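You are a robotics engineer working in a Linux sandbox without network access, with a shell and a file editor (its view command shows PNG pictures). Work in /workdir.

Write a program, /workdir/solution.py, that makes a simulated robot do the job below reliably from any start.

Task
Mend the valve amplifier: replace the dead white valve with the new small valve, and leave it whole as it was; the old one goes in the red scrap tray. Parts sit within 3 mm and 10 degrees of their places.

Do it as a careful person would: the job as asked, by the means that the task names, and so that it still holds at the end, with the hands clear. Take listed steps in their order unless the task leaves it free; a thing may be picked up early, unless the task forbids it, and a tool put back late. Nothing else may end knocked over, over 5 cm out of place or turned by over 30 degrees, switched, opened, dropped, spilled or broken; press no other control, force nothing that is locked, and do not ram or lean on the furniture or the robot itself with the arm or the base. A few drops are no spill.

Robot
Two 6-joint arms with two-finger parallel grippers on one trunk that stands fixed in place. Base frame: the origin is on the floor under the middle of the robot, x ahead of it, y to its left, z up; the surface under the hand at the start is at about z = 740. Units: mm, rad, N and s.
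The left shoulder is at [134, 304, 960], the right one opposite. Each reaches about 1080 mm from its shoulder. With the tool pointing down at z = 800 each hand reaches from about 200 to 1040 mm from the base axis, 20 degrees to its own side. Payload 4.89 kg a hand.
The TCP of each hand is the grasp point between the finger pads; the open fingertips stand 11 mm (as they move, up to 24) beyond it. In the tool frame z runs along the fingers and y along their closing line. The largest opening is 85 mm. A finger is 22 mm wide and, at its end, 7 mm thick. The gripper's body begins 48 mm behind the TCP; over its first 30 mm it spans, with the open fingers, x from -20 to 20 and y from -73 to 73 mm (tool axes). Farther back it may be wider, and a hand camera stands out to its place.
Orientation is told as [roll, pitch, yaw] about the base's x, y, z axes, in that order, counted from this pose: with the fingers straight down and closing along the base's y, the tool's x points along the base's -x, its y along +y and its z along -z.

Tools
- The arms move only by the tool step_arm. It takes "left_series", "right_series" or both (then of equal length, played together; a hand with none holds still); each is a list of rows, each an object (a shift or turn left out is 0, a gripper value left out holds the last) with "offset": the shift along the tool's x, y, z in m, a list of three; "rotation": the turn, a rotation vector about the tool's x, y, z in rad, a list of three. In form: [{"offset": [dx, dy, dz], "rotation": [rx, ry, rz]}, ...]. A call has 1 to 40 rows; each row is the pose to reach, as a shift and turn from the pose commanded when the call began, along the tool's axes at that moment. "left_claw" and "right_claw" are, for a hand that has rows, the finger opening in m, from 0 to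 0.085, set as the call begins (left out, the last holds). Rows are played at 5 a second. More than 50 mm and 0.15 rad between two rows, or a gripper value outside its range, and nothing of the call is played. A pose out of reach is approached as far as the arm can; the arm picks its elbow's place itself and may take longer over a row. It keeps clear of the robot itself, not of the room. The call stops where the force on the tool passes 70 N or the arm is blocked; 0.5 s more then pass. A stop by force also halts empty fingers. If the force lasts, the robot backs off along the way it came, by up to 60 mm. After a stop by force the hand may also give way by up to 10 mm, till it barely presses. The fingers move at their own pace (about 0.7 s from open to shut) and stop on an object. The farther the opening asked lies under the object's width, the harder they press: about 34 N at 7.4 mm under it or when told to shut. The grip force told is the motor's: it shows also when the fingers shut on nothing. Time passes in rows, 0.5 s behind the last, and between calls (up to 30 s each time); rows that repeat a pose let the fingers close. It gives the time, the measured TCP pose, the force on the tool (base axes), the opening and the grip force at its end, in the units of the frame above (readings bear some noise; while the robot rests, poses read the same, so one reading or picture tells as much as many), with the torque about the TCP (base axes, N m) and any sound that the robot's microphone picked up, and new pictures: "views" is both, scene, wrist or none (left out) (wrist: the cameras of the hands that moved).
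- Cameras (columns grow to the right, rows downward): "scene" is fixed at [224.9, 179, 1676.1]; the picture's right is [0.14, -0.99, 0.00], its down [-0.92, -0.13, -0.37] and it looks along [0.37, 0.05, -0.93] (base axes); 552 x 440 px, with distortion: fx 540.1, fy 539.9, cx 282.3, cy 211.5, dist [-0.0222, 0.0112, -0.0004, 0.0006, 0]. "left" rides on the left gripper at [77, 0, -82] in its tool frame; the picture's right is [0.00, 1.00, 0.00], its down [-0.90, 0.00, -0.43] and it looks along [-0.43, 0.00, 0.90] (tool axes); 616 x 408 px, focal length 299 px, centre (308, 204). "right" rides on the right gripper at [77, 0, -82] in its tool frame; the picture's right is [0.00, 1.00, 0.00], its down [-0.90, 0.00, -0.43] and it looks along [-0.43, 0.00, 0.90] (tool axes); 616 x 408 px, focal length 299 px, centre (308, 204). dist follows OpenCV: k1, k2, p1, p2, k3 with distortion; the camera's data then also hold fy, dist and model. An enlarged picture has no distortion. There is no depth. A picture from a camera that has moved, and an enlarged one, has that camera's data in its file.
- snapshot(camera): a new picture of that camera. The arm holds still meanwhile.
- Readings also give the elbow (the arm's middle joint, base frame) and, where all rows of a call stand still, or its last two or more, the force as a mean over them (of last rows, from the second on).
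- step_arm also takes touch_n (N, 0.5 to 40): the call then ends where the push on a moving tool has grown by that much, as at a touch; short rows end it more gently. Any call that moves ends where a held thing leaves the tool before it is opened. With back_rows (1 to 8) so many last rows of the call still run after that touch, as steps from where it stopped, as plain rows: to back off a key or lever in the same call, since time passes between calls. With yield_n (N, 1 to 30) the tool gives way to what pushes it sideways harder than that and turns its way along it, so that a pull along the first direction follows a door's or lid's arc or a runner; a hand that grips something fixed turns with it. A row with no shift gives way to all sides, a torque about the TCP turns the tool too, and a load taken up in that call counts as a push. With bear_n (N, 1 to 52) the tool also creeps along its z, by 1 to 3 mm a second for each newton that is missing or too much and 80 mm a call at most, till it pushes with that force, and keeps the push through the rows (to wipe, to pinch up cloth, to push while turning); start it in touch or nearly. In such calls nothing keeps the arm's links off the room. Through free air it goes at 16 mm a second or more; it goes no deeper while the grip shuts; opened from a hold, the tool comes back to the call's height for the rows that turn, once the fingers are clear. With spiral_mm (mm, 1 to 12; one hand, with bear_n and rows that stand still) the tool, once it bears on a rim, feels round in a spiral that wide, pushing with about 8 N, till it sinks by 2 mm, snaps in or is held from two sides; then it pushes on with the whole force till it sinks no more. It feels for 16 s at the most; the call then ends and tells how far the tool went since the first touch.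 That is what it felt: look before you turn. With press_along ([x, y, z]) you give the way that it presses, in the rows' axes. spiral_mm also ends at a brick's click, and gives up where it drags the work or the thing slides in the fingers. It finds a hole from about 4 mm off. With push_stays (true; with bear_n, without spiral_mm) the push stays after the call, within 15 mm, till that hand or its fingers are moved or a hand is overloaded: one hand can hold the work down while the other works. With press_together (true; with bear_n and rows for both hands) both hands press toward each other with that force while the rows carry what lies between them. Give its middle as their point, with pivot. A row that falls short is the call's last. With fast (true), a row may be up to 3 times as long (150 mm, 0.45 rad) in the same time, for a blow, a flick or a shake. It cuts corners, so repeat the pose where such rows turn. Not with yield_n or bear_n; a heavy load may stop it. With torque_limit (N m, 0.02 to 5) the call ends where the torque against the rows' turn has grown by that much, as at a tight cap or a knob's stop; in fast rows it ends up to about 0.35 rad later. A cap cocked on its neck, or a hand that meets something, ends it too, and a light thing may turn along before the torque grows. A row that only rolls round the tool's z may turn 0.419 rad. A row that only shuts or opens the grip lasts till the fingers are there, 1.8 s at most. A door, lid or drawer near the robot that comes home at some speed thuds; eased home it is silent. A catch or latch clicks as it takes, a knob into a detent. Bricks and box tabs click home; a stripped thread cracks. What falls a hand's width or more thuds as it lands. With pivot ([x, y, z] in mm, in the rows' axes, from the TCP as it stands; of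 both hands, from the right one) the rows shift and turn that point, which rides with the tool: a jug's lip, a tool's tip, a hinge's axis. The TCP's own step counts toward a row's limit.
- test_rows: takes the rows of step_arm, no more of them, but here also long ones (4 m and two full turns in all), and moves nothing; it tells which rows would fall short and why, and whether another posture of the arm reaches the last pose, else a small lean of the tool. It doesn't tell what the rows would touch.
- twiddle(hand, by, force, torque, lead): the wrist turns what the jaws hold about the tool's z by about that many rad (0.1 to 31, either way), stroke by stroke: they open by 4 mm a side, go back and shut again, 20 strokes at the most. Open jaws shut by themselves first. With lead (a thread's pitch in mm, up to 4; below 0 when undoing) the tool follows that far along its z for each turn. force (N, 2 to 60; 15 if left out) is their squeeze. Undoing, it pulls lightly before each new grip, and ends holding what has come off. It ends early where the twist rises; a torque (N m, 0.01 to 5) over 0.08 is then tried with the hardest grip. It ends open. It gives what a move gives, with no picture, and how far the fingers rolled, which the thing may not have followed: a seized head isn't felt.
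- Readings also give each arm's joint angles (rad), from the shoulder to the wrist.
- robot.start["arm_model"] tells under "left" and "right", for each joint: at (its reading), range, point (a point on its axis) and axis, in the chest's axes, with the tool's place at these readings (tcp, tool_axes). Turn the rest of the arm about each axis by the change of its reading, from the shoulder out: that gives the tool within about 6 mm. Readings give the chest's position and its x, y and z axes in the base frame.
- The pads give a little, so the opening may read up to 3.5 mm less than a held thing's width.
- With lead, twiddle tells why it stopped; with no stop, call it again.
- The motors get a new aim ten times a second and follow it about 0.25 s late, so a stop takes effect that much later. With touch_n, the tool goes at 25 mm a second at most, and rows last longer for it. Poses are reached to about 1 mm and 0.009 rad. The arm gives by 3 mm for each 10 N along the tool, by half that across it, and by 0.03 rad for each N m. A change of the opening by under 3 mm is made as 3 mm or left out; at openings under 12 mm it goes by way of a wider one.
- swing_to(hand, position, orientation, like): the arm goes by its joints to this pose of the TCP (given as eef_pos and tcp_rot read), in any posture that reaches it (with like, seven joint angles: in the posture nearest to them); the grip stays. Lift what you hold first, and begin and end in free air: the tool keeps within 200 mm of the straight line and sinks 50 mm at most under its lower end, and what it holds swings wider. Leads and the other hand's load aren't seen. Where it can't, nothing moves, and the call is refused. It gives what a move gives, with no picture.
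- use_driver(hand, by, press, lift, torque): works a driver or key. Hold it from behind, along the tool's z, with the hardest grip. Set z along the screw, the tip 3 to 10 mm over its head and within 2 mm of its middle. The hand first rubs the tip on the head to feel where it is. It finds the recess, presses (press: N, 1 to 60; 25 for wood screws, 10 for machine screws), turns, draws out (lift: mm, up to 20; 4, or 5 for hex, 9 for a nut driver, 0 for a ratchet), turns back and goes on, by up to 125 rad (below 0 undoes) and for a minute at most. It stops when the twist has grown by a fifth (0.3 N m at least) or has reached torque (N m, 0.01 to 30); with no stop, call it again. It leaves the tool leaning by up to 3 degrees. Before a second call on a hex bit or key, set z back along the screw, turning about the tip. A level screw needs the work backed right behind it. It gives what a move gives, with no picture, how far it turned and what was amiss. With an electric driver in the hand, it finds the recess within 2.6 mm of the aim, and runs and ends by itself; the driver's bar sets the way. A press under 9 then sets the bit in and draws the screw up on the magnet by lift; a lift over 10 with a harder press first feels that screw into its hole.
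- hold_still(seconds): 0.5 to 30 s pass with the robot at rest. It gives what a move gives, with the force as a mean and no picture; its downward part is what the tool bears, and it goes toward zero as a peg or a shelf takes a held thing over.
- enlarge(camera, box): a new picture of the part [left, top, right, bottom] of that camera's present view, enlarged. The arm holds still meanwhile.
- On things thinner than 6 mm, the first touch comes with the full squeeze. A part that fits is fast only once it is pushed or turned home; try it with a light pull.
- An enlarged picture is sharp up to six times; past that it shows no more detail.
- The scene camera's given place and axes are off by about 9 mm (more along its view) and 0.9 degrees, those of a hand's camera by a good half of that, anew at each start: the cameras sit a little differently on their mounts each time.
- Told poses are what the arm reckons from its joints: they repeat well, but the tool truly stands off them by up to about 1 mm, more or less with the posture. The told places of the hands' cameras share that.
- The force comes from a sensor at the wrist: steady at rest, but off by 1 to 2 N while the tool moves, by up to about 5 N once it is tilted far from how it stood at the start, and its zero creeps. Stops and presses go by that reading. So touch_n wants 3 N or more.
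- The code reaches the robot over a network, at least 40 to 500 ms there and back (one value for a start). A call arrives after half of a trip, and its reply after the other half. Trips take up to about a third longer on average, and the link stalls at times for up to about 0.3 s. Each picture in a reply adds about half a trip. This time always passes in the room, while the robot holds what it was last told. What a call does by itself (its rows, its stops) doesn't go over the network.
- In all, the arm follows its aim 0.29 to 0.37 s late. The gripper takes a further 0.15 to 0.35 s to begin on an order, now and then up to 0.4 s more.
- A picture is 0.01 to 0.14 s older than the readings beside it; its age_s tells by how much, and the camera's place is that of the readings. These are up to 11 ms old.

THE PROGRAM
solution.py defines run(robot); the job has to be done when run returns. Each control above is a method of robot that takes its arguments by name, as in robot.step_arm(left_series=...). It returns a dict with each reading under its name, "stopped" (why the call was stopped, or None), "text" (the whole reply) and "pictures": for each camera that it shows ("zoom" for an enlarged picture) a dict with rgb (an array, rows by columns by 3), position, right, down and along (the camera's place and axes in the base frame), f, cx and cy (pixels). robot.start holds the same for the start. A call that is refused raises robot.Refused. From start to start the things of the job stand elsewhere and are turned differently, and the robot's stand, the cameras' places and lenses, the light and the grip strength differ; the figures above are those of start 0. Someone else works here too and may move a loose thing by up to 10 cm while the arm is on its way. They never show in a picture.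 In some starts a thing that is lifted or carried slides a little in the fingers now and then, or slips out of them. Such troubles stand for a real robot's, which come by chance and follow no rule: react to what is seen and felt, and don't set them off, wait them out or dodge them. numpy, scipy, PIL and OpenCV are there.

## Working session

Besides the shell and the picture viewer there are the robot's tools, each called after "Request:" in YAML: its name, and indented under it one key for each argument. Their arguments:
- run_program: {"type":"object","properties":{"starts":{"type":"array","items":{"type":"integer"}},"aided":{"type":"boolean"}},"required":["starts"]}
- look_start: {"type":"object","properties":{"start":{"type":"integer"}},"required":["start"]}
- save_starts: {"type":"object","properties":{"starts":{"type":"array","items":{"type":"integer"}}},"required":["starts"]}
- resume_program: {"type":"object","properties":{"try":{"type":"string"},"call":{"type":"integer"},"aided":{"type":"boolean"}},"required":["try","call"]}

Start 0 reads:
t: 0.0
left_eef_pos: [420.9, 491.4, 1059.8]
left_tcp_rot: [0.0, 0.0, 0.0]
left_ft_force: [0.0, 0.0, 0.0]
left_torque: [0.0, 0.0, 0.0]
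left_opening: 85.3
left_grip_force: 0.1
left_joint angles: [-0.567, -0.349, 0.0, 2.066, 1.719, 1.571, -0.567]
left_elbow: [-59.1, 336.0, 1358.9]
right_eef_pos: [560.0, 6.9, 1080.1]
right_tcp_rot: [0.002, 0.0, 0.002]
right_ft_force: [0.0, 0.0, 0.0]
right_torque: [0.0, 0.0, 0.0]
right_opening: 85.3
right_grip_force: 0.0
right_joint angles: [0.501, 0.367, 0.0, 1.292, 1.66, 1.569, 0.499]
right_elbow: [191.1, -340.9, 1357.0]
chest position: [0.1, 0.0, 960.1]
chest axes: [[1.0, 0.0004, 0.0], [-0.0004, 1.0, 0.0], [0.0, 0.0, 1.0]]
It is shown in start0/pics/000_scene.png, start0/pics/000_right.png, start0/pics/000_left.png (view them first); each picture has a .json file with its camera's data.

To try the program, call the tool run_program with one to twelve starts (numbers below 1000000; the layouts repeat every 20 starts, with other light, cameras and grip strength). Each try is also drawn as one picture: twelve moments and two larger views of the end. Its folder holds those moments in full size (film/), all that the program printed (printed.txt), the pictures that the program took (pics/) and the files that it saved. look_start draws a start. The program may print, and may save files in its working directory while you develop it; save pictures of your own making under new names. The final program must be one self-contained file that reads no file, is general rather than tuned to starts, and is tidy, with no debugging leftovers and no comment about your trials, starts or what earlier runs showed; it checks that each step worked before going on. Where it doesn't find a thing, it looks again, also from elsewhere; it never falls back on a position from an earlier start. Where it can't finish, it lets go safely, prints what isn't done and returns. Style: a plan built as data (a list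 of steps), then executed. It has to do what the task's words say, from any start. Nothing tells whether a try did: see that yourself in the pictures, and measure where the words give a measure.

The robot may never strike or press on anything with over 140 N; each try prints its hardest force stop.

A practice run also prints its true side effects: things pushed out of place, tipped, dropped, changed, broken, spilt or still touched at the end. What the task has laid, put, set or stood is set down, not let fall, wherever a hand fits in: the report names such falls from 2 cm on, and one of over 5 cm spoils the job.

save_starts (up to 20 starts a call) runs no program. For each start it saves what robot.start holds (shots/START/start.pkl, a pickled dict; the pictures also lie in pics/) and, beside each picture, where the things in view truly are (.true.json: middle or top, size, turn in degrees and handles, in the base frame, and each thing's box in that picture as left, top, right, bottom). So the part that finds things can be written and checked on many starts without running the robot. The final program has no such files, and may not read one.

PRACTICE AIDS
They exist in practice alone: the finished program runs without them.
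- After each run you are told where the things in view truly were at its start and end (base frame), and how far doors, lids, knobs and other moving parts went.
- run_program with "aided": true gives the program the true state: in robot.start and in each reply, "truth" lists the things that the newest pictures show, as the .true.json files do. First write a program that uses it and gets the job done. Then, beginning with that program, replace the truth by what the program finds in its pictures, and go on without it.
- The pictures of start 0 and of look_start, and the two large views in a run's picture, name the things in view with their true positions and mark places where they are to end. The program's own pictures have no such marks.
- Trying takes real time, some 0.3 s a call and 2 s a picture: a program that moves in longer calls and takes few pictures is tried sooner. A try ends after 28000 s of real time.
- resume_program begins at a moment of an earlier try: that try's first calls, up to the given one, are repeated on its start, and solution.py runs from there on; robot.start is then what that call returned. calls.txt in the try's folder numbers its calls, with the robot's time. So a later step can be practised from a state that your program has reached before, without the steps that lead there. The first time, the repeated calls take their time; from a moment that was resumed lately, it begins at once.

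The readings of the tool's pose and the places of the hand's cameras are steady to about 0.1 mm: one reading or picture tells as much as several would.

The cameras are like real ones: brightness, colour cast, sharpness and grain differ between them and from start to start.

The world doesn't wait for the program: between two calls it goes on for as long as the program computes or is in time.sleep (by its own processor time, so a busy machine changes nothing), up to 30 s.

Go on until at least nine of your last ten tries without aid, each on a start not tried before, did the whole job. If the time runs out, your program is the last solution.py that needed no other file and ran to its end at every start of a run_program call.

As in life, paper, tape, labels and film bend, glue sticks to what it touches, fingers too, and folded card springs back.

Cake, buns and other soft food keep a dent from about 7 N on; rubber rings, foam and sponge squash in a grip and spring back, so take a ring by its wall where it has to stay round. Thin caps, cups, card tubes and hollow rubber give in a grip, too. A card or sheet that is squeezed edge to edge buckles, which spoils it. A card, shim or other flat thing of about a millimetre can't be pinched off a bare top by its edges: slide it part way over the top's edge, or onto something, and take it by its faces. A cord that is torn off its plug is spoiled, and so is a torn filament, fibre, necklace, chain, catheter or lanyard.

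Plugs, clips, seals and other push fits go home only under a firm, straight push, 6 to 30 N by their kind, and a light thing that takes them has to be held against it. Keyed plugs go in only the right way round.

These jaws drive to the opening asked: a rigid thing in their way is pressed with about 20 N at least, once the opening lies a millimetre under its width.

```bash
cd /workdir && ls -laR . | head -50 && cat start0/pics/*.json
```

```text
.:
total 16
drwxr-xr-x  4 agent agent 4096 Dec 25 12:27 .
drwxr-xr-x 22 root  root  4096 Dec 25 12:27 ..
drwxr-xr-x  2 agent agent 4096 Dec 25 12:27 pics
drwxr-xr-x  3 agent agent 4096 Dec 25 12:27 start0

./pics:
total 8
drwxr-xr-x 2 agent agent 4096 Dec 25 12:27 .
drwxr-xr-x 4 agent agent 4096 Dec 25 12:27 ..

./start0:
total 12
drwxr-xr-x 3 agent agent 4096 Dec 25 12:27 .
drwxr-xr-x 4 agent agent 4096 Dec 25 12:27 ..
drwxr-xr-x 2 agent agent 4096 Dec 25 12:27 pics

./start0/pics:
total 1088
drwxr-xr-x 2 agent agent   4096 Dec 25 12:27 .
drwxr-xr-x 3 agent agent   4096 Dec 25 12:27 ..
-rw-r--r-- 1 agent agent    193 Jan  1  1970 000_left.json
-rw-r--r-- 1 agent agent 369680 Jan  1  1970 000_left.png
-rw-r--r-- 1 agent agent    190 Jan  1  1970 000_right.json
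-rw-r--r-- 1 agent agent 359753 Jan  1  1970 000_right.png
-rw-r--r-- 1 agent agent    275 Jan  1  1970 000_scene.json
-rw-r--r-- 1 agent agent 357044 Jan  1  1970 000_scene.png
{"position": [344.2, 491.3, 1142.1], "right": [0.0013, 1.0, 0.0015], "down": [0.9026, -0.0019, 0.4305], "along": [0.4305, 0.0007, -0.9026], "f": 299.4, "cx": 308.0, "cy": 204.0, "age_s": 0.047}{"position": [482.7, 6.4, 1161.0], "right": [-0.0005, 1.0, 0.0029], "down": [0.9023, -0.0008, 0.431], "along": [0.431, 0.0028, -0.9023], "f": 299.4, "cx": 308.0, "cy": 204.0, "age_s": 0.041}{"position": [224.9, 179.0, 1676.1], "right": [0.1401, -0.9901, 0.0], "down": [-0.9199, -0.1301, -0.3698], "along": [0.3662, 0.0518, -0.9291], "f": 540.1, "cx": 282.3, "cy": 211.5, "fy": 539.9, "dist": [-0.0222, 0.0112, -0.0004, 0.0006, 0], "model": "radial", "age_s": 0.071}
```

View /workdir/start0/pics/000_scene.png

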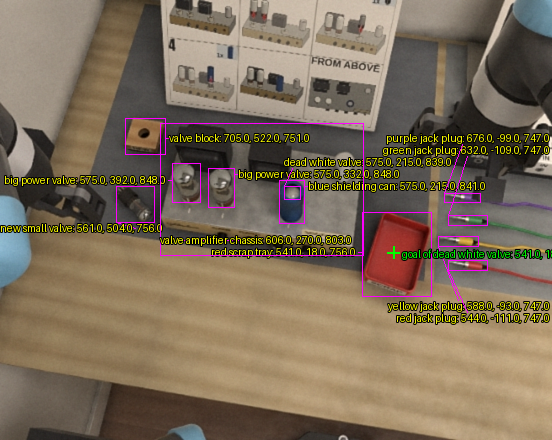

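View /workdir/start0/pics/000_right.png

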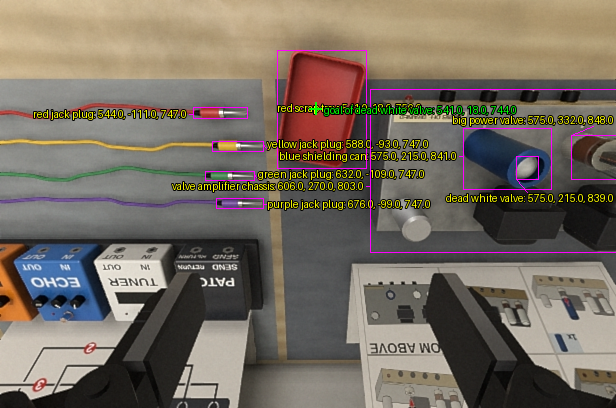

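View /workdir/start0/pics/000_left.png

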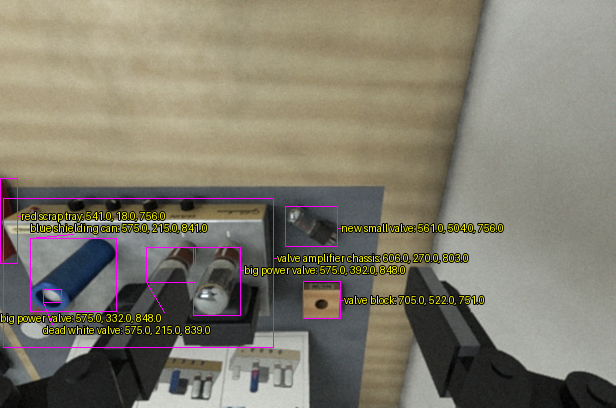

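Request:
save_starts:
  starts: [0,1,2,3,4,5,6,7,8,9,10,11,12,13,14,15,16,17,18,19]

```text
shots/0: start.pkl, pics/000_scene.true.json, pics/000_right.true.json, pics/000_left.true.json
shots/1: start.pkl, pics/000_scene.true.json, pics/000_right.true.json, pics/000_left.true.json
shots/2: start.pkl, pics/000_scene.true.json, pics/000_right.true.json, pics/000_left.true.json
shots/3: start.pkl, pics/000_scene.true.json, pics/000_right.true.json, pics/000_left.true.json
shots/4: start.pkl, pics/000_scene.true.json, pics/000_right.true.json, pics/000_left.true.json
shots/5: start.pkl, pics/000_scene.true.json, pics/000_right.true.json, pics/000_left.true.json
shots/6: start.pkl, pics/000_scene.true.json, pics/000_right.true.json, pics/000_left.true.json
shots/7: start.pkl, pics/000_scene.true.json, pics/000_right.true.json, pics/000_left.true.json
shots/8: start.pkl, pics/000_scene.true.json, pics/000_right.true.json, pics/000_left.true.json
shots/9: start.pkl, pics/000_scene.true.json, pics/000_right.true.json, pics/000_left.true.json
shots/10: start.pkl, pics/000_scene.true.json, pics/000_right.true.json, pics/000_left.true.json
shots/11: start.pkl, pics/000_scene.true.json, pics/000_right.true.json, pics/000_left.true.json
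shots/12: start.pkl, pics/000_scene.true.json, pics/000_right.true.json, pics/000_left.true.json
shots/13: start.pkl, pics/000_scene.true.json, pics/000_right.true.json, pics/000_left.true.json
shots/14: start.pkl, pics/000_scene.true.json, pics/000_right.true.json, pics/000_left.true.json
shots/15: start.pkl, pics/000_scene.true.json, pics/000_right.true.json, pics/000_left.true.json
shots/16: start.pkl, pics/000_scene.true.json, pics/000_right.true.json, pics/000_left.true.json
shots/17: start.pkl, pics/000_scene.true.json, pics/000_right.true.json, pics/000_left.true.json
shots/18: start.pkl, pics/000_scene.true.json, pics/000_right.true.json, pics/000_left.true.json
shots/19: start.pkl, pics/000_scene.true.json, pics/000_right.true.json, pics/000_left.true.json
```

```bash
cd /workdir && ls -R shots | head -40; nproc; free -g; python3 -c "import cv2, numpy, scipy; print(cv2.__version__, numpy.__version__, scipy.__version__)"; python3 --version
```

```text
shots:
0
1
10
11
12
13
14
15
16
17
18
19
2
3
4
5
6
7
8
9

shots/0:
pics
start.pkl

shots/0/pics:
000_left.json
000_left.png
000_left.true.json
000_right.json
000_right.png
000_right.true.json
000_scene.json
000_scene.png
000_scene.true.json

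shots/1:
pics
start.pkl
2
               total        used        free      shared  buff/cache   available
Mem:               3           0           3           0           0           3
Swap:              0           0           0
4.12.0 2.3.5 1.16.1
Python 3.13.15
```

```bash
cd /workdir && cat shots/0/pics/000_scene.true.json; echo; python3 -c "
import pickle
d=pickle.load(open('shots/0/start.pkl','rb'))
for k,v in d.items():
    if k=='pictures':
        for c,p in v.items(): print(c,{a:(b if a!='rgb' else b.shape) for a,b in p.items()})
    else: print(k,v)
"
python3 -c "
from PIL import Image
W,H=552,440
for j in range(2):
  im=Image.new('RGB',(W*4,H*3))
  for i in range(12):
    s=j*12+i
    if s<20: im.paste(Image.open(f'shots/{s}/pics/000_scene.png'),((i%4)*W,(i//4)*H))
  im.save(f'pics/scenes{j}.png')
"
```

```text
{"time_s": 0.0, "things": [{"name": "big power valve", "centre": [575.0, 332.0, 848.0], "size": [38.0, 38.0, 104.0], "yaw": -90.0, "tilt": 0, "foot_top_z": [796.0, 900.0], "box": [208, 168, 234, 207]}, {"name": "big power valve", "centre": [575.0, 392.0, 848.0], "size": [38.0, 38.0, 104.0], "yaw": -90.0, "tilt": 0, "foot_top_z": [796.0, 900.0], "box": [172, 163, 200, 202]}, {"name": "new small valve", "centre": [561.0, 504.0, 756.0], "size": [32.0, 32.0, 86.0], "yaw": -46.0, "tilt": 92, "foot_top_z": [735.0, 776.0], "box": [116, 186, 154, 222]}, {"name": "blue shielding can", "centre": [575.0, 215.0, 841.0], "size": [41.0, 41.0, 92.0], "yaw": -90.0, "tilt": 0, "foot_top_z": [795.0, 887.0], "box": [279, 180, 304, 223]}, {"name": "dead white valve", "centre": [575.0, 215.0, 839.0], "size": [32.0, 32.0, 86.0], "yaw": -90.0, "tilt": 0, "foot_top_z": [796.0, 882.0], "box": [284, 186, 300, 199]}, {"name": "scrap tray", "top": [541.0, 18.0, 744.0], "size":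 [84.0, 124.0], "yaw": -101.0}, {"name": "red scrap tray", "centre": [541.0, 18.0, 756.0], "size": [90.0, 130.0, 32.0], "yaw": -101.0, "tilt": 0, "foot_top_z": [740.0, 772.0], "box": [362, 212, 431, 296]}, {"name": "yellow jack plug", "centre": [588.0, -93.0, 747.0], "size": [14.0, 14.0, 70.0], "yaw": 179.0, "tilt": 90, "foot_top_z": [739.0, 755.0], "box": [438, 236, 478, 246]}, {"name": "red jack plug", "centre": [544.0, -111.0, 747.0], "size": [14.0, 14.0, 70.0], "yaw": 179.0, "tilt": 90, "foot_top_z": [739.0, 755.0], "box": [448, 260, 487, 270]}, {"name": "green jack plug", "centre": [632.0, -109.0, 747.0], "size": [14.0, 14.0, 70.0], "yaw": 179.0, "tilt": 90, "foot_top_z": [739.0, 755.0], "box": [448, 215, 487, 225]}, {"name": "purple jack plug", "centre": [676.0, -99.0, 747.0], "size": [14.0, 14.0, 70.0], "yaw": 179.0, "tilt": 90, "foot_top_z": [739.0, 755.0], "box": [444, 193, 480, 202]}, {"name": "valve amplifier chassis", "centre": [606.0, 270.0, 803.0], "size": [340.0, 184.0, 127.0], "yaw": -90.0, "tilt": 0, "foot_top_z": [740.0, 867.0], "box": [160, 123, 363, 255]}, {"name": "valve block", "centre": [705.0, 522.0, 751.0], "size": [60.0, 60.0, 22.0], "yaw": -90.0, "tilt": 0, "foot_top_z": [740.0, 762.0], "box": [125, 118, 165, 154]}]}
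stopped None
text t: 0.0
left_eef_pos: [420.9, 491.4, 1059.8]
left_tcp_rot: [0.0, 0.0, 0.0]
left_ft_force: [0.0, 0.0, 0.0]
left_torque: [0.0, 0.0, 0.0]
left_opening: 85.3
left_grip_force: 0.1
left_joint angles: [-0.567, -0.349, 0.0, 2.066, 1.719, 1.571, -0.567]
left_elbow: [-59.1, 336.0, 1358.9]
right_eef_pos: [560.0, 6.9, 1080.1]
right_tcp_rot: [0.002, 0.0, 0.002]
right_ft_force: [0.0, 0.0, 0.0]
right_torque: [0.0, 0.0, 0.0]
right_opening: 85.3
right_grip_force: 0.0
right_joint angles: [0.501, 0.367, 0.0, 1.292, 1.66, 1.569, 0.499]
right_elbow: [191.1, -340.9, 1357.0]
chest position: [0.1, 0.0, 960.1]
chest axes: [[1.0, 0.0004, 0.0], [-0.0004, 1.0, 0.0], [0.0, 0.0, 1.0]]
t 0.0
left_eef_pos [420.9, 491.4, 1059.8]
left_tcp_rot [0.0, 0.0, 0.0]
left_ft_force [0.0, 0.0, 0.0]
left_torque [0.0, 0.0, 0.0]
left_opening 85.3
left_grip_force 0.1
left_joint angles [-0.567, -0.349, 0.0, 2.066, 1.719, 1.571, -0.567]
left_elbow [-59.1, 336.0, 1358.9]
right_eef_pos [560.0, 6.9, 1080.1]
right_tcp_rot [0.002, 0.0, 0.002]
right_ft_force [0.0, 0.0, 0.0]
right_torque [0.0, 0.0, 0.0]
right_opening 85.3
right_grip_force 0.0
right_joint angles [0.501, 0.367, 0.0, 1.292, 1.66, 1.569, 0.499]
right_elbow [191.1, -340.9, 1357.0]
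chest position [0.1, 0.0, 960.1]
chest axes [[1.0, 0.0004, 0.0], [-0.0004, 1.0, 0.0], [0.0, 0.0, 1.0]]
scene {'position': array([ 224.9,  179. , 1676.1]), 'right': array([ 0.1401, -0.9901,  0.    ]), 'down': array([-0.9199, -0.1301, -0.3698]), 'along': array([ 0.3662,  0.0518, -0.9291]), 'f': 540.1, 'cx': 282.3, 'cy': 211.5, 'fy': 539.9, 'dist': array([-0.0222,  0.0112, -0.0004,  0.0006,  0.    ]), 'model': 'radial', 'age_s': 0.071, 'rgb': (440, 552, 3)}
right {'position': array([ 482.7,    6.4, 1161. ]), 'right': array([-5.0e-04,  1.0e+00,  2.9e-03]), 'down': array([ 9.023e-01, -8.000e-04,  4.310e-01]), 'along': array([ 0.431 ,  0.0028, -0.9023]), 'f': 299.4, 'cx': 308.0, 'cy': 204.0, 'age_s': 0.041, 'rgb': (408, 616, 3)}
left {'position': array([ 344.2,  491.3, 1142.1]), 'right': array([0.0013, 1.    , 0.0015]), 'down': array([ 0.9026, -0.0019,  0.4305]), 'along': array([ 4.305e-01,  7.000e-04, -9.026e-01]), 'f': 299.4, 'cx': 308.0, 'cy': 204.0, 'age_s': 0.047, 'rgb': (408, 616, 3)}
arm_model {'left': {'at': [-0.56706, -0.34837, 0.0, 2.06699, 1.71932, 1.57097, -0.56758], 'range': [[-2.96706, 2.96706], [-1.65806, 1.95477], [0.0, 0.0], [0.03491, 2.86234], [-1.15192, 4.76475], [-2.96706, 2.96706], [-3.05433, 3.05433]], 'point': [[60.0, 420.0, 0.0], [134.1, 303.6, 0.0], [134.1, 303.6, 0.0], [-58.6, 336.2, 399.5], [268.4, 544.4, 341.8], [336.6, 437.3, 341.8], [421.1, 491.1, 241.9]], 'axis': [[0.0, 0.0, -1.0], [-0.5372, 0.8435, 0.0], [0.0, 0.0, 0.0], [-0.5372, 0.8435, 0.0], [0.5372, -0.8435, 0.0], [0.8435, 0.5372, 0.0009], [-0.0006, -0.0007, 1.0]], 'slides': [False, False, False, False, False, False, False], 'tcp': [421.1, 491.2, 99.8], 'tool_axes': [[-1.0, 0.0005, -0.0006], [0.0005, 1.0, 0.0007], [0.0006, 0.0007, -1.0]]}, 'right': {'at': [0.50056, 0.36722, 0.0, 1.29154, 1.66033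, 1.5694, 0.49969], 'range': [[-2.96706, 2.96706], [-1.65806, 1.95477], [0.0, 0.0], [0.03491, 2.86234], [-1.15192, 4.76475], [-2.96706, 2.96706], [-3.05433, 3.05433]], 'point': [[60.0, -420.0, 0.0], [-6.2, -298.9, 0.0], [-6.2, -298.9, 0.0], [190.5, -340.6, 396.7], [533.1, -153.2, 362.2], [472.1, -41.8, 362.2], [559.9, 6.4, 262.4]], 'axis': [[0.0, 0.0, 1.0], [-0.48, 0.8773, 0.0], [0.0, 0.0, 0.0], [-0.48, 0.8773, 0.0], [0.48, -0.8773, 0.0], [-0.8773, -0.48, -0.0016], [0.0007, 0.002, -1.0]], 'slides': [False, False, False, False, False, False, False], 'tcp': [560.0, 6.7, 120.3], 'tool_axes': [[-1.0, -0.0009, -0.0007], [-0.0009, 1.0, 0.002], [0.0007, 0.002, -1.0]]}}
```

View /workdir/pics/scenes0.png

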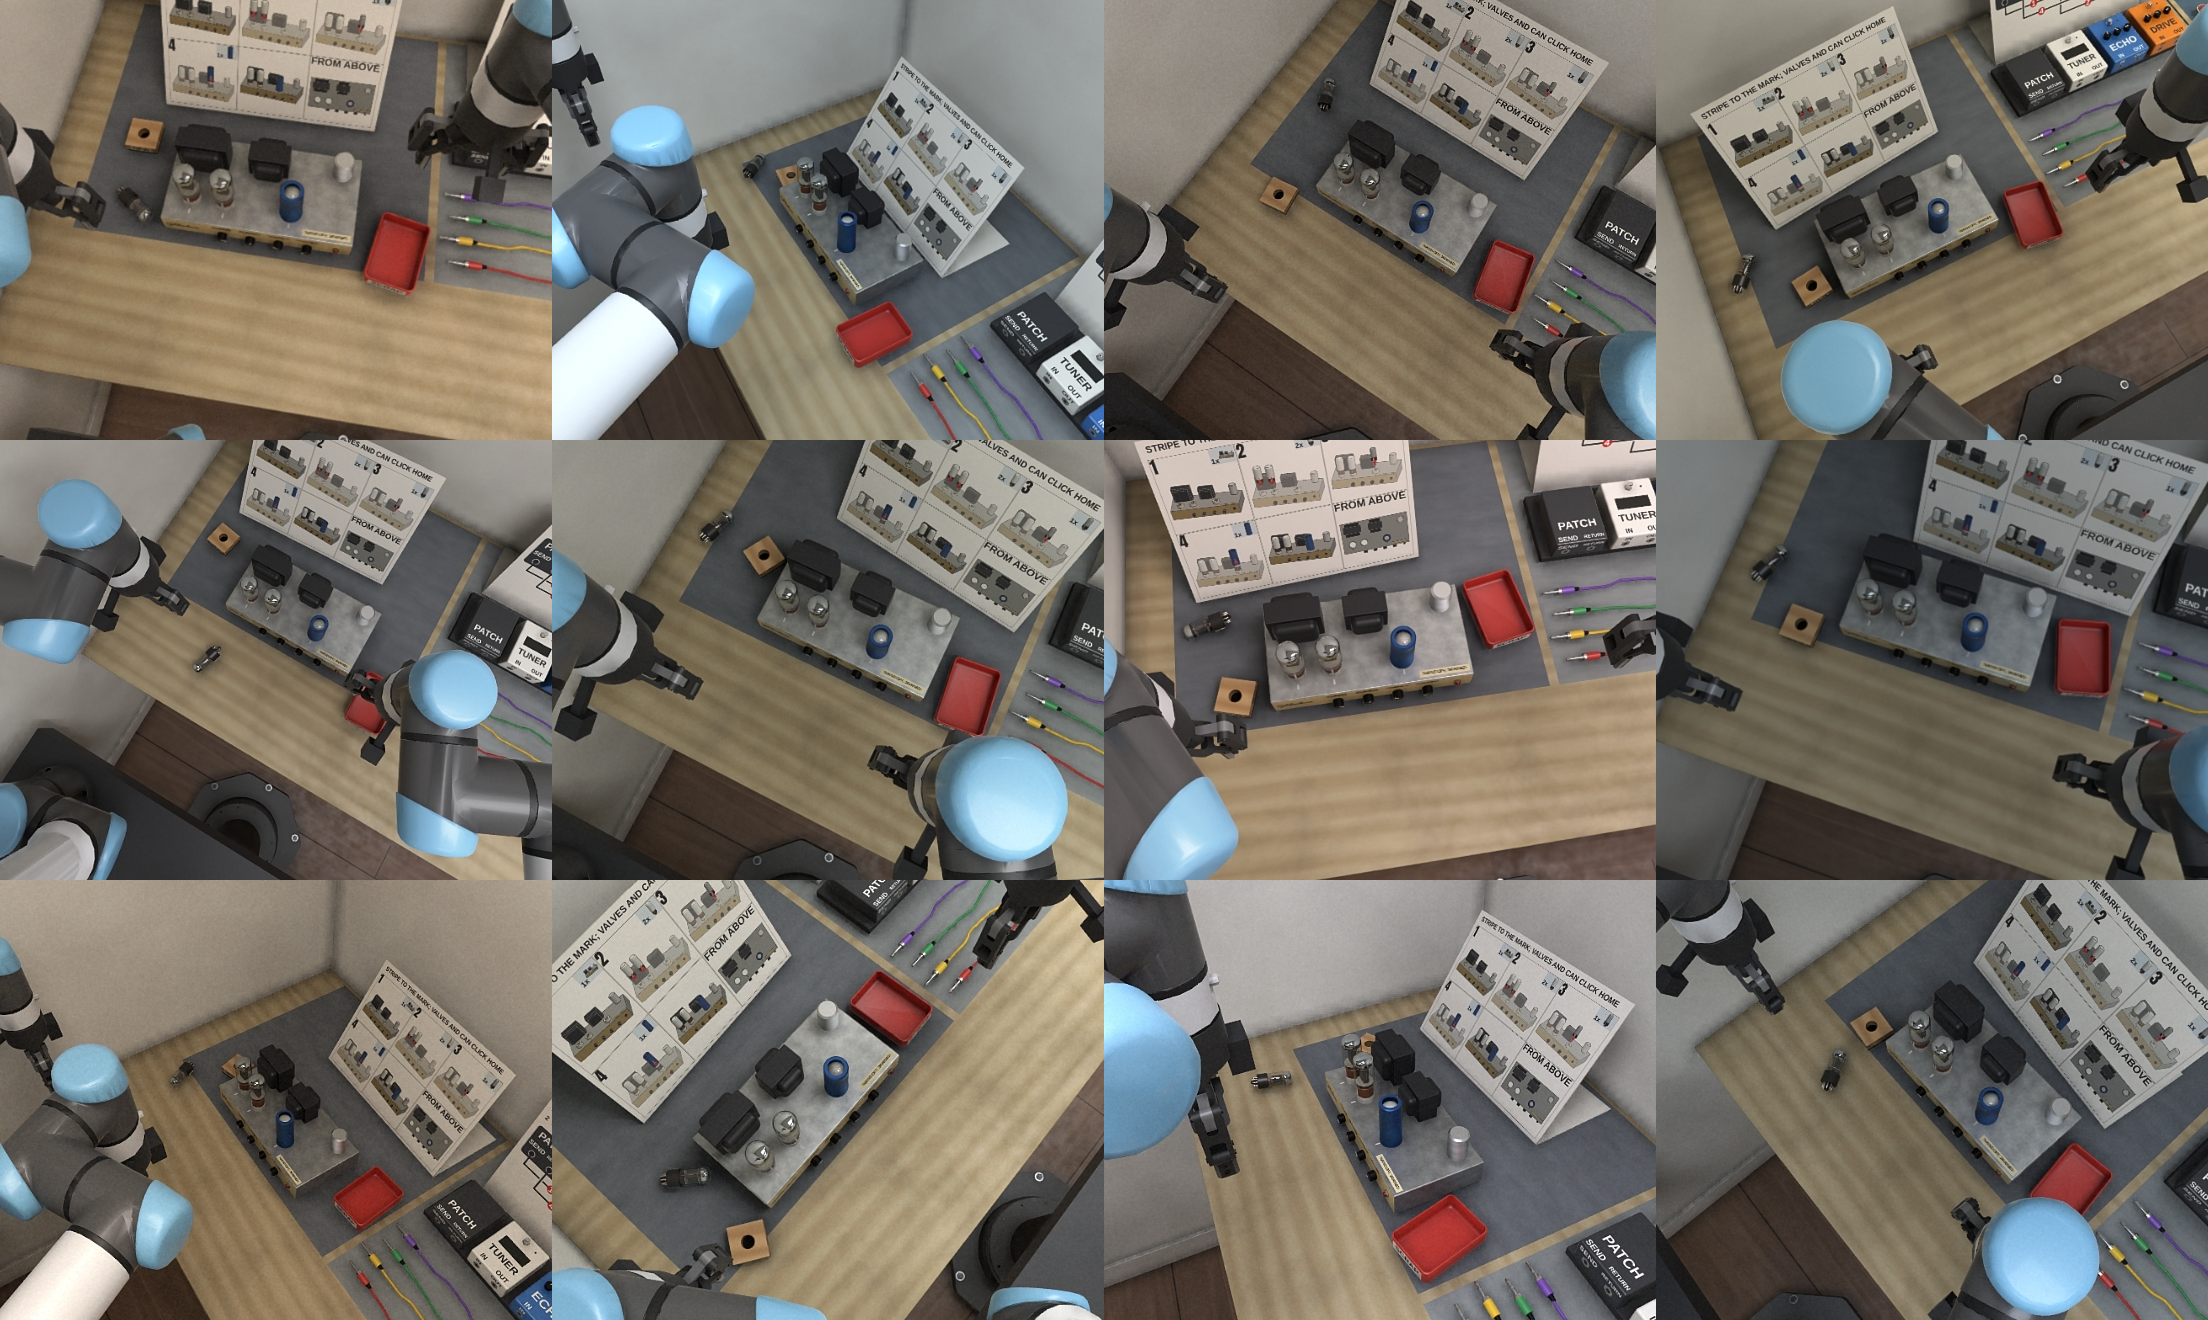

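View /workdir/pics/scenes1.png

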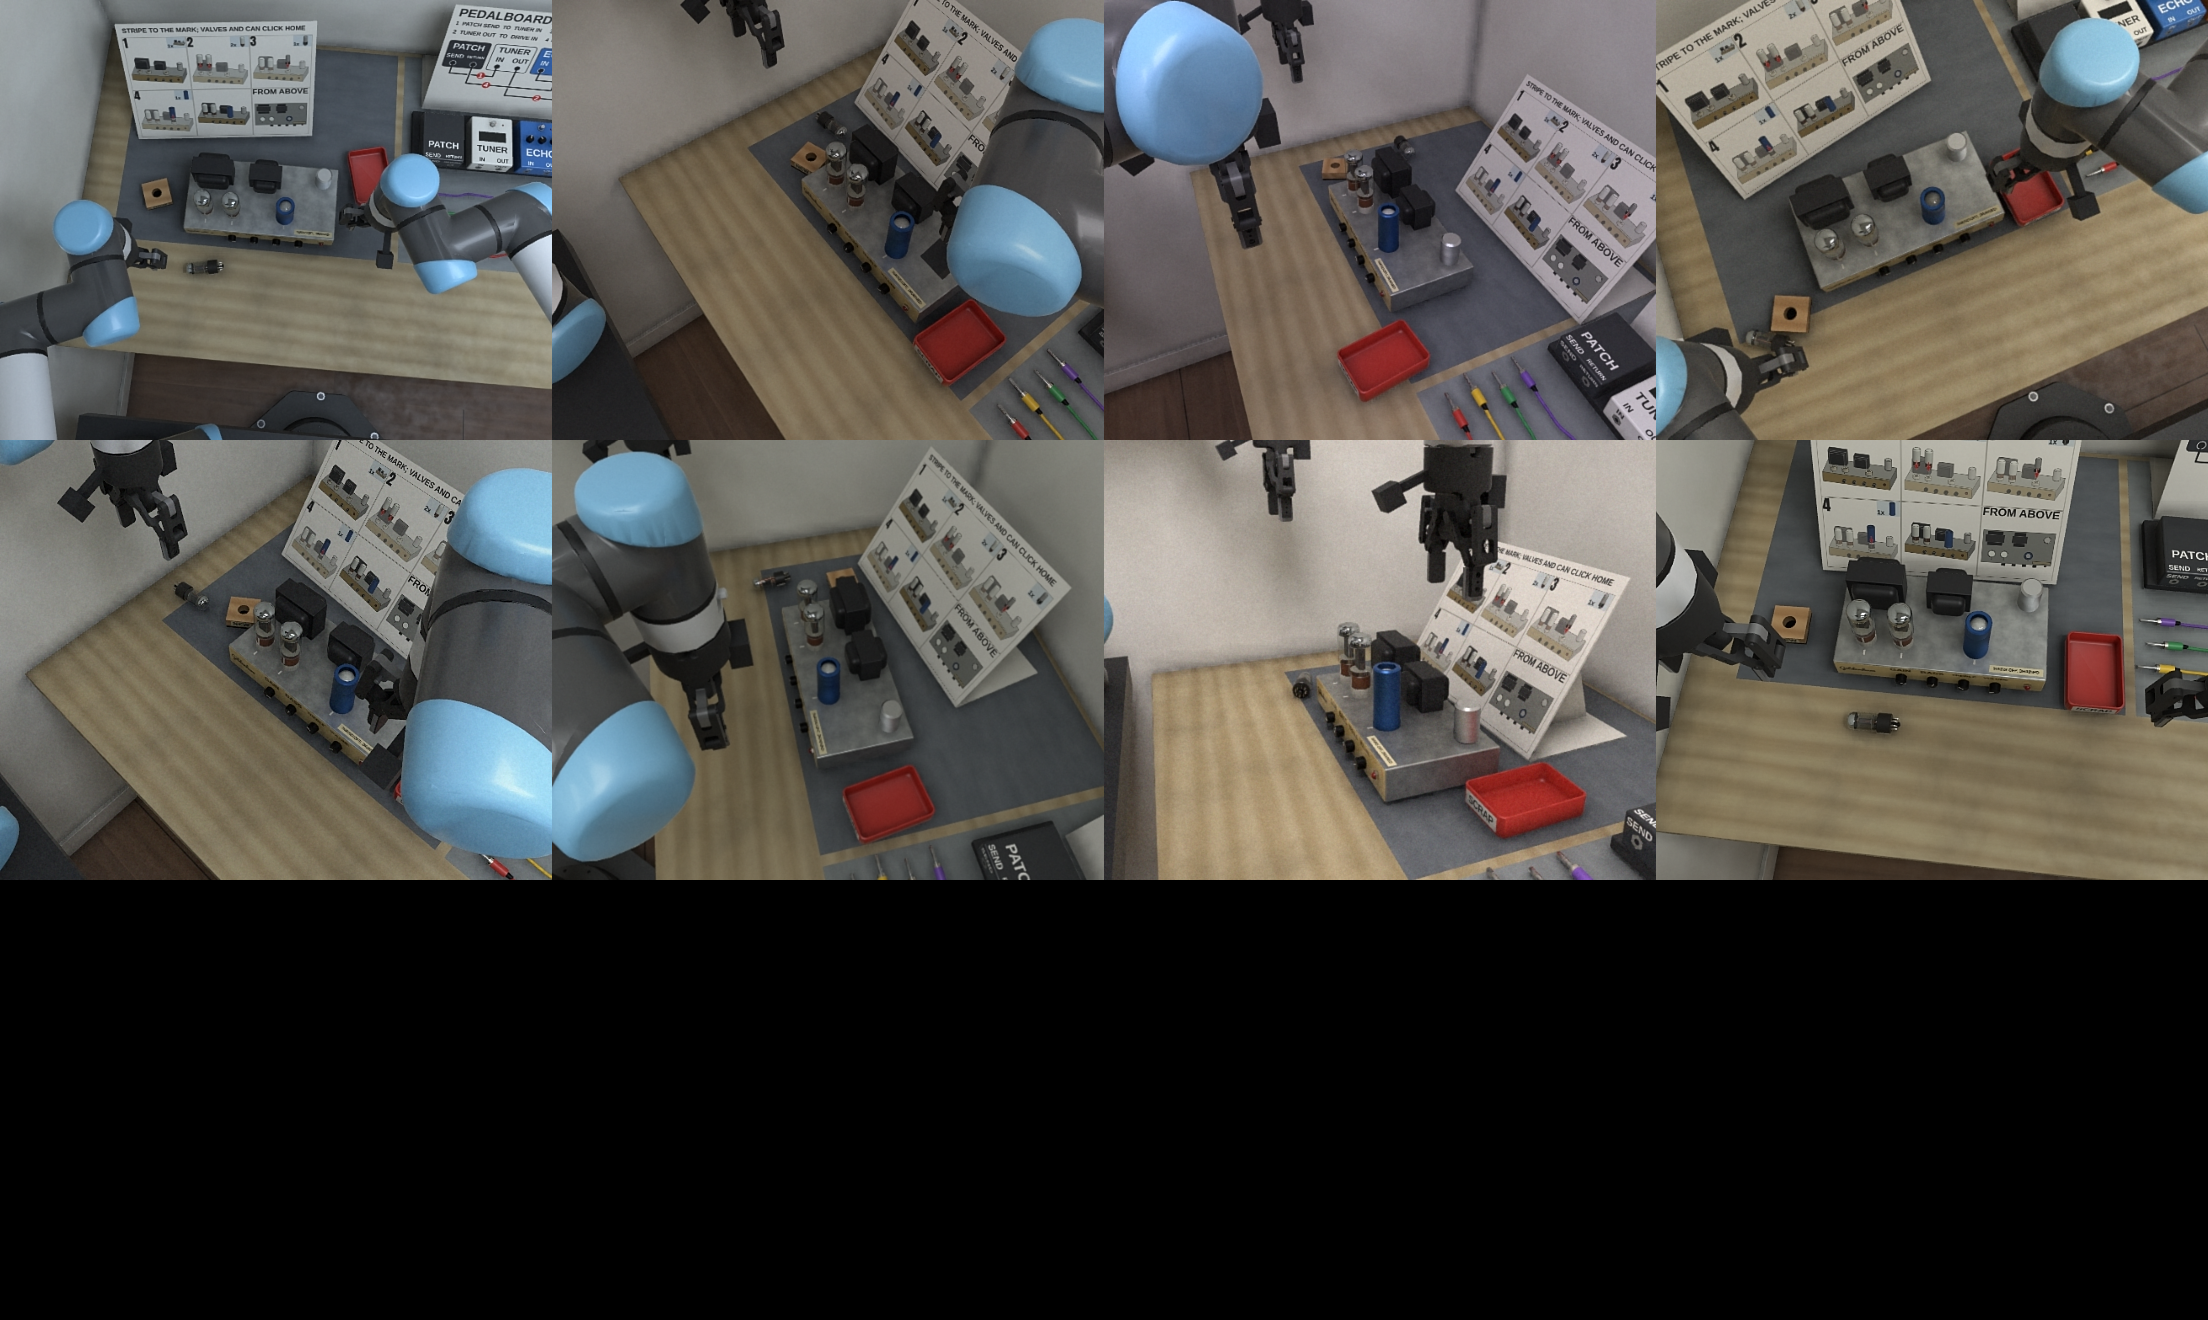

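```bash
cd /workdir && python3 -c "
import json,pickle
for s in range(20):
    T={}
    for c in ['scene','left','right']:
        for t in json.load(open(f'shots/{s}/pics/000_{c}.true.json'))['things']:
            T.setdefault(t['name'],t)
    d=pickle.load(open(f'shots/{s}/start.pkl','rb'))
    def f(n):
        t=T.get(n)
        return '-' if t is None else '%s y%d'%([int(v) for v in t['centre']],t['yaw'])+(' t%d'%t['tilt'] if t['tilt'] else '')
    print(s,'amp',f('valve amplifier chassis'),'can',f('blue shielding can'),'dead',f('dead white valve'),'new',f('new small valve'),'blk',f('valve block'),'tray',f('red scrap tray'))
    print('    L',d['left_eef_pos'],d['left_tcp_rot'],'R',d['right_eef_pos'],d['right_tcp_rot'],'chest',d['chest position'], [ (c,round(p['f']),p['rgb'].shape[:2]) for c,p in d['pictures'].items()])
    print('     other', set(T)-{'valve amplifier chassis','blue shielding can','dead white valve','new small valve','valve block','red scrap tray','scrap tray','big power valve','yellow jack plug','red jack plug','green jack plug','purple jack plug'})
"
```

```text
0 amp [606, 270, 803] y-90 can [575, 215, 841] y-90 dead [575, 215, 839] y-90 new [561, 504, 756] y-46 t92 blk [705, 522, 751] y-90 tray [541, 18, 756] y-101
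    L [420.9, 491.4, 1059.8] [0.0, 0.0, 0.0] R [560.0, 6.9, 1080.1] [0.002, 0.0, 0.002] chest [0.1, 0.0, 960.1] [('scene', 540, (440, 552)), ('right', 299, (408, 616)), ('left', 299, (408, 616))]
     other set()
1 amp - can [825, 115, 841] y-90 dead [825, 115, 839] y-90 new [772, 471, 756] y113 t92 blk - tray -
    L [430.7, 358.4, 1122.0] [0.0, 0.0, 0.0] R [470.7, -58.6, 1117.7] [0.0, 0.0, 0.0] chest [0.1, 0.0, 959.9] [('scene', 593, (440, 552)), ('right', 299, (408, 616)), ('left', 299, (408, 616))]
     other set()
2 amp - can [725, 215, 841] y-90 dead [725, 215, 839] y-90 new [882, 558, 756] y102 t92 blk [626, 505, 751] y-84 tray [733, 14, 756] y-81
    L [422.1, 418.3, 1092.6] [0.0, 0.0, 0.0] R [560.1, -36.1, 1095.2] [0.002, -0.002, -0.002] chest [0.1, 0.0, 960.1] [('scene', 473, (440, 552)), ('right', 299, (408, 616)), ('left', 299, (408, 616))]
     other set()
3 amp - can [625, 215, 841] y-90 dead [625, 215, 839] y-90 new [721, 613, 756] y40 t92 blk - tray [566, 22, 756] y-100
    L [368.0, 422.8, 1108.5] [0.0, 0.004, 0.003] R [474.1, -6.4, 1117.9] [0.0, 0.0, 0.002] chest [0.1, -0.1, 959.8] [('scene', 504, (440, 552)), ('right', 299, (408, 616)), ('left', 299, (408, 616))]
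     other set()
4 amp [706, 170, 803] y-90 can [675, 115, 841] y-90 dead [675, 115, 839] y-90 new [495, 314, 756] y-118 t92 blk [783, 444, 751] y-100 tray [602, -85, 756] y-88
    L [527.3, 378.8, 1063.0] [0.0, 0.0, 0.0] R [559.2, -46.3, 1075.5] [0.0, -0.002, 0.0] chest [-0.0, -0.2, 960.1] [('scene', 411, (440, 552)), ('right', 299, (408, 616)), ('left', 299, (408, 616))]
     other set()
5 amp - can [675, 115, 841] y-90 dead [675, 115, 839] y-90 new [771, 514, 756] y62 t92 blk - tray [674, -74, 756] y-84
    L [452.7, 330.6, 1130.3] [0.0, 0.0, 0.0] R [474.3, -17.2, 1119.7] [-0.001, 0.0, 0.0] chest [-0.2, -0.1, 959.8] [('scene', 536, (440, 552)), ('right', 299, (408, 616)), ('left', 299, (408, 616))]
     other set()
6 amp [656, 270, 803] y-90 can [625, 215, 841] y-90 dead [625, 215, 839] y-90 new [751, 545, 756] y-177 t92 blk [610, 503, 751] y-106 tray -
    L [446.2, 488.5, 1092.0] [0.0, 0.0, 0.0] R [473.3, -33.6, 1133.2] [0.002, -0.002, -0.002] chest [0.1, 0.1, 960.0] [('scene', 593, (440, 552)), ('right', 299, (408, 616)), ('left', 299, (408, 616))]
     other set()
7 amp - can [675, 165, 841] y-90 dead [675, 165, 839] y-90 new [710, 562, 756] y55 t92 blk [618, 462, 751] y-92 tray [715, -25, 756] y-76
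    L [435.4, 447.0, 1089.6] [0.0, 0.0, 0.0] R [472.8, -40.7, 1110.3] [0.0, 0.0, 0.0] chest [-0.1, -0.1, 960.0] [('scene', 593, (440, 552)), ('right', 299, (408, 616)), ('left', 299, (408, 616))]
     other set()
8 amp - can [825, 115, 841] y-90 dead [825, 115, 839] y-90 new [728, 454, 756] y-76 t92 blk - tray -
    L [435.8, 352.1, 1049.4] [0.0, -0.002, 0.0] R [472.3, -41.0, 1132.7] [0.0, -0.002, -0.002] chest [0.0, 0.0, 960.0] [('scene', 593, (440, 552)), ('right', 299, (408, 616)), ('left', 299, (408, 616))]
     other set()
9 amp [606, 220, 803] y-90 can [575, 165, 841] y-90 dead [575, 165, 839] y-90 new [673, 445, 756] y-54 t92 blk [518, 453, 751] y-126 tray [605, -24, 756] y-88
    L [474.8, 524.0, 1082.6] [0.0, 0.0, 0.0] R [473.0, -40.9, 1115.3] [0.002, -0.002, 0.0] chest [-0.0, -0.1, 959.9] [('scene', 569, (440, 552)), ('right', 299, (408, 616)), ('left', 299, (408, 616))]
     other set()
10 amp - can [825, 115, 841] y-90 dead [825, 115, 839] y-90 new [679, 409, 756] y68 t92 blk - tray [822, -74, 756] y-78
    L [459.5, 384.7, 1043.9] [0.0, 0.0, 0.0] R [558.5, -46.8, 1092.4] [0.002, 0.0, 0.002] chest [-0.1, -0.3, 960.2] [('scene', 526, (440, 552)), ('right', 299, (408, 616)), ('left', 299, (408, 616))]
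     other set()
11 amp [756, 170, 803] y-90 can [725, 115, 841] y-90 dead [725, 115, 839] y-90 new [576, 373, 756] y111 t92 blk [685, 394, 751] y-96 tray [756, -72, 756] y-82
    L [547.2, 420.0, 1048.5] [0.0, 0.0, 0.0] R [557.4, -61.0, 1035.6] [0.0, 0.0, 0.002] chest [0.1, -0.1, 960.1] [('scene', 528, (440, 552)), ('right', 299, (408, 616)), ('left', 299, (408, 616))]
     other set()
12 amp [656, 220, 803] y-90 can [625, 165, 841] y-90 dead [625, 165, 839] y-90 new [499, 335, 756] y179 t92 blk [663, 467, 751] y-70 tray [751, -29, 756] y-77
    L [455.2, 436.7, 1029.3] [0.0, 0.0, 0.0] R [560.5, -5.6, 1033.8] [0.0, -0.002, 0.0] chest [0.2, 0.2, 959.9] [('scene', 593, (440, 552)), ('right', 299, (408, 616)), ('left', 299, (408, 616))]
     other set()
13 amp [656, 220, 803] y-90 can [625, 165, 841] y-90 dead [625, 165, 839] y-90 new [729, 496, 756] y-3 t92 blk [639, 444, 751] y-72 tray [612, -18, 756] y-93
    L [569.3, 488.9, 1049.9] [0.002, 0.0, 0.0] R [560.4, -3.7, 1078.4] [0.002, -0.002, 0.002] chest [-0.0, 0.1, 960.0] [('scene', 519, (440, 552)), ('right', 299, (408, 616)), ('left', 299, (408, 616))]
     other {'valve leaflet'}
14 amp [756, 170, 803] y-90 can [725, 115, 841] y-90 dead [725, 115, 839] y-90 new [922, 460, 756] y-9 t92 blk [730, 446, 751] y-113 tray [626, -87, 756] y-83
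    L [651.6, 431.6, 1038.0] [0.0, 0.0, 0.0] R [470.5, -61.2, 1118.0] [0.0, -0.002, 0.0] chest [-0.0, 0.0, 960.1] [('scene', 496, (440, 552)), ('right', 299, (408, 616)), ('left', 299, (408, 616))]
     other set()
15 amp [656, 170, 803] y-90 can [625, 115, 841] y-90 dead [625, 115, 839] y-90 new [534, 455, 756] y133 t92 blk [565, 407, 751] y-115 tray [620, -64, 756] y-87
    L [449.9, 411.3, 1050.7] [0.0, 0.0, 0.0] R [561.2, -13.2, 1035.5] [0.0, -0.002, 0.0] chest [0.2, 0.1, 959.9] [('scene', 571, (440, 552)), ('right', 299, (408, 616)), ('left', 299, (408, 616))]
     other set()
16 amp [656, 170, 803] y-90 can [625, 115, 841] y-90 dead [625, 115, 839] y-90 new [629, 505, 756] y-4 t92 blk [672, 398, 751] y-54 tray [641, -76, 756] y-85
    L [500.5, 384.2, 1086.7] [0.0, 0.002, 0.0] R [469.5, -68.7, 1125.8] [-0.002, 0.0, 0.0] chest [0.2, 0.2, 960.1] [('scene', 559, (440, 552)), ('right', 299, (408, 616)), ('left', 299, (408, 616))]
     other set()
17 amp [756, 170, 803] y-90 can [725, 115, 841] y-90 dead [725, 115, 839] y-90 new [672, 457, 756] y-98 t92 blk [826, 417, 751] y-87 tray [778, -87, 756] y-83
    L [520.8, 382.9, 1055.7] [0.0, 0.0, 0.0] R [559.4, -33.8, 1076.7] [0.0, 0.0, 0.0] chest [0.2, -0.0, 960.1] [('scene', 507, (440, 552)), ('right', 299, (408, 616)), ('left', 299, (408, 616))]
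     other set()
18 amp [556, 170, 803] y-90 can [525, 115, 841] y-90 dead [525, 115, 839] y-90 new [466, 395, 756] y148 t92 blk [575, 395, 751] y-97 tray [643, -70, 756] y-88
    L [443.3, 404.5, 1074.0] [0.0, 0.002, 0.0] R [560.4, -7.1, 1033.8] [0.0, -0.002, 0.0] chest [-0.0, -0.2, 960.0] [('scene', 589, (440, 552)), ('right', 299, (408, 616)), ('left', 299, (408, 616))]
     other {'valve leaflet'}
19 amp - can [725, 115, 841] y-90 dead [725, 115, 839] y-90 new [597, 266, 756] y169 t92 blk [756, 434, 751] y-89 tray [717, -82, 756] y-89
    L [534.2, 366.4, 1131.4] [0.0, 0.0, 0.0] R [546.8, -123.3, 1066.1] [0.0, 0.0, 0.0] chest [-0.0, 0.0, 960.0] [('scene', 580, (440, 552)), ('right', 299, (408, 616)), ('left', 299, (408, 616))]
     other set()
```

```bash
mkdir -p /workdir/dev && cd /workdir && cat > dev/lib0.py <<'EOF'
import math, pickle
import numpy as np, cv2
from scipy.spatial.transform import Rotation as Rot
from PIL import Image
DOWN = np.diag([-1.0, 1.0, -1.0])
def R_of(rpy): return Rot.from_euler('xyz', rpy).as_matrix() @ DOWN
def rpy_of(R): return Rot.from_matrix(R @ DOWN.T).as_euler('xyz')
def unit(v): v=np.asarray(v,float); return v/np.linalg.norm(v)
def project(pic, P):
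    d = np.asarray(P,float) - np.asarray(pic['position'])
    z = d @ np.asarray(pic['along'])
    return np.array([pic['cx'] + pic['f']*(d@np.asarray(pic['right']))/z, pic['cy'] + pic['f']*(d@np.asarray(pic['down']))/z])
class Bot:
    def __init__(s, robot):
        s.r = robot; s.last = robot.start; s.n=0
    def pose(s, h): return np.array(s.last[h+'_eef_pos'],float), R_of(s.last[h+'_tcp_rot'])
    def rows(s, h, targets, mm=40, rad=0.13):
        p0,R0 = s.pose(h); rows=[]; p,R=p0,R0
        for q,Q in targets:
            q = p if q is None else np.asarray(q,float); Q = R if Q is None else Q
            rv = Rot.from_matrix(R.T@Q).as_rotvec()
            n = max(1, int(math.ceil(max(np.linalg.norm(q-p)/mm, np.linalg.norm(rv)/rad))))
            for i in range(1,n+1):
                pi = p+(q-p)*i/n; Ri = R@Rot.from_rotvec(rv*i/n).as_matrix()
                rows.append({'offset': (R0.T@(pi-p0)/1000).tolist(), 'rotation': Rot.from_matrix(R0.T@Ri).as_rotvec().tolist()})
            p,R=q,Q
        return rows
    def go(s, h, p=None, R=None, claw=None, mm=40, rad=0.13, via=(), hold=0, **kw):
        rows = s.rows(h, list(via)+[(p,R)], mm, rad)
        rows += [rows[-1]]*hold
        a = {h+'_series': rows}
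        if claw is not None: a[h+'_claw']=claw/1000
        s.last = s.r.step_arm(**a, **kw)
        s.say(h)
        return s.last
    def say(s,h):
        l=s.last
        print(h, 't',l['t'], l[h+'_eef_pos'], l[h+'_tcp_rot'], 'F',l[h+'_ft_force'],'T',l[h+'_torque'],'open',l[h+'_opening'],l[h+'_grip_force'],'stop',l['stopped'], {k:v for k,v in l.items() if 'sound' in k or 'heard' in k})
    def zoom(s, cam, P, half, name):
        pic = s.r.snapshot(camera=cam)['pictures'][cam]
        u,v = project(pic,P)
        H,W = pic['rgb'].shape[:2]
        u=min(max(u,half),W-half); v=min(max(v,half),H-half)
        z = s.r.enlarge(camera=cam, box=[int(u-half),int(v-half),int(u+half),int(v+half)])['pictures']['zoom']
        Image.fromarray(z['rgb']).save(name+'.png'); pickle.dump(z,open(name+'.pkl','wb'))
        print(name, z['rgb'].shape, {k:v for k,v in z.items() if k!='rgb'})
        return z
def truth(rep):
    return {t['name']:t for t in rep.get('truth',[])}
EOF
cat dev/lib0.py - > solution.py <<'EOF'
def run(robot):
    b=Bot(robot)
    print(robot.start.get('truth'))
    T=truth(robot.start)
    z=robot.enlarge(camera='scene',box=[160,0,400,140]); print(z['text']); print({k:v for k,v in z.items() if k not in('pictures','truth','text')})
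    nv=np.array(T['new small valve']['centre']); blk=np.array(T['valve block']['centre']); can=np.array(T['blue shielding can']['centre'])
    b.go('left',nv+[0,0,130],R_of([0,0,0]),views='wrist')
    print(b.last['text'])
    b.zoom('left',nv,70,'nv1')
    b.go('left',nv+[-60,0,130],R_of([0,0,0]))
    b.zoom('left',nv,70,'nv2')
    b.go('left',blk+[-50,0,130],R_of([0,0,0]))
    b.zoom('left',blk,70,'blk1')
    b.go('left',[600,450,1050],R_of([0,0,0]))
    b.go('right',[500,-200,1100])
    b.go('left',can+[-60,0,150],R_of([0,0,0]),views='both')
    b.zoom('left',can,80,'can1')
    b.go('left',[600,280,1050],R_of([0,-0.5,0]),views='wrist')
    b.zoom('left',[850,280,850],200,'card1')
EOF
```

```text
(no output)
```

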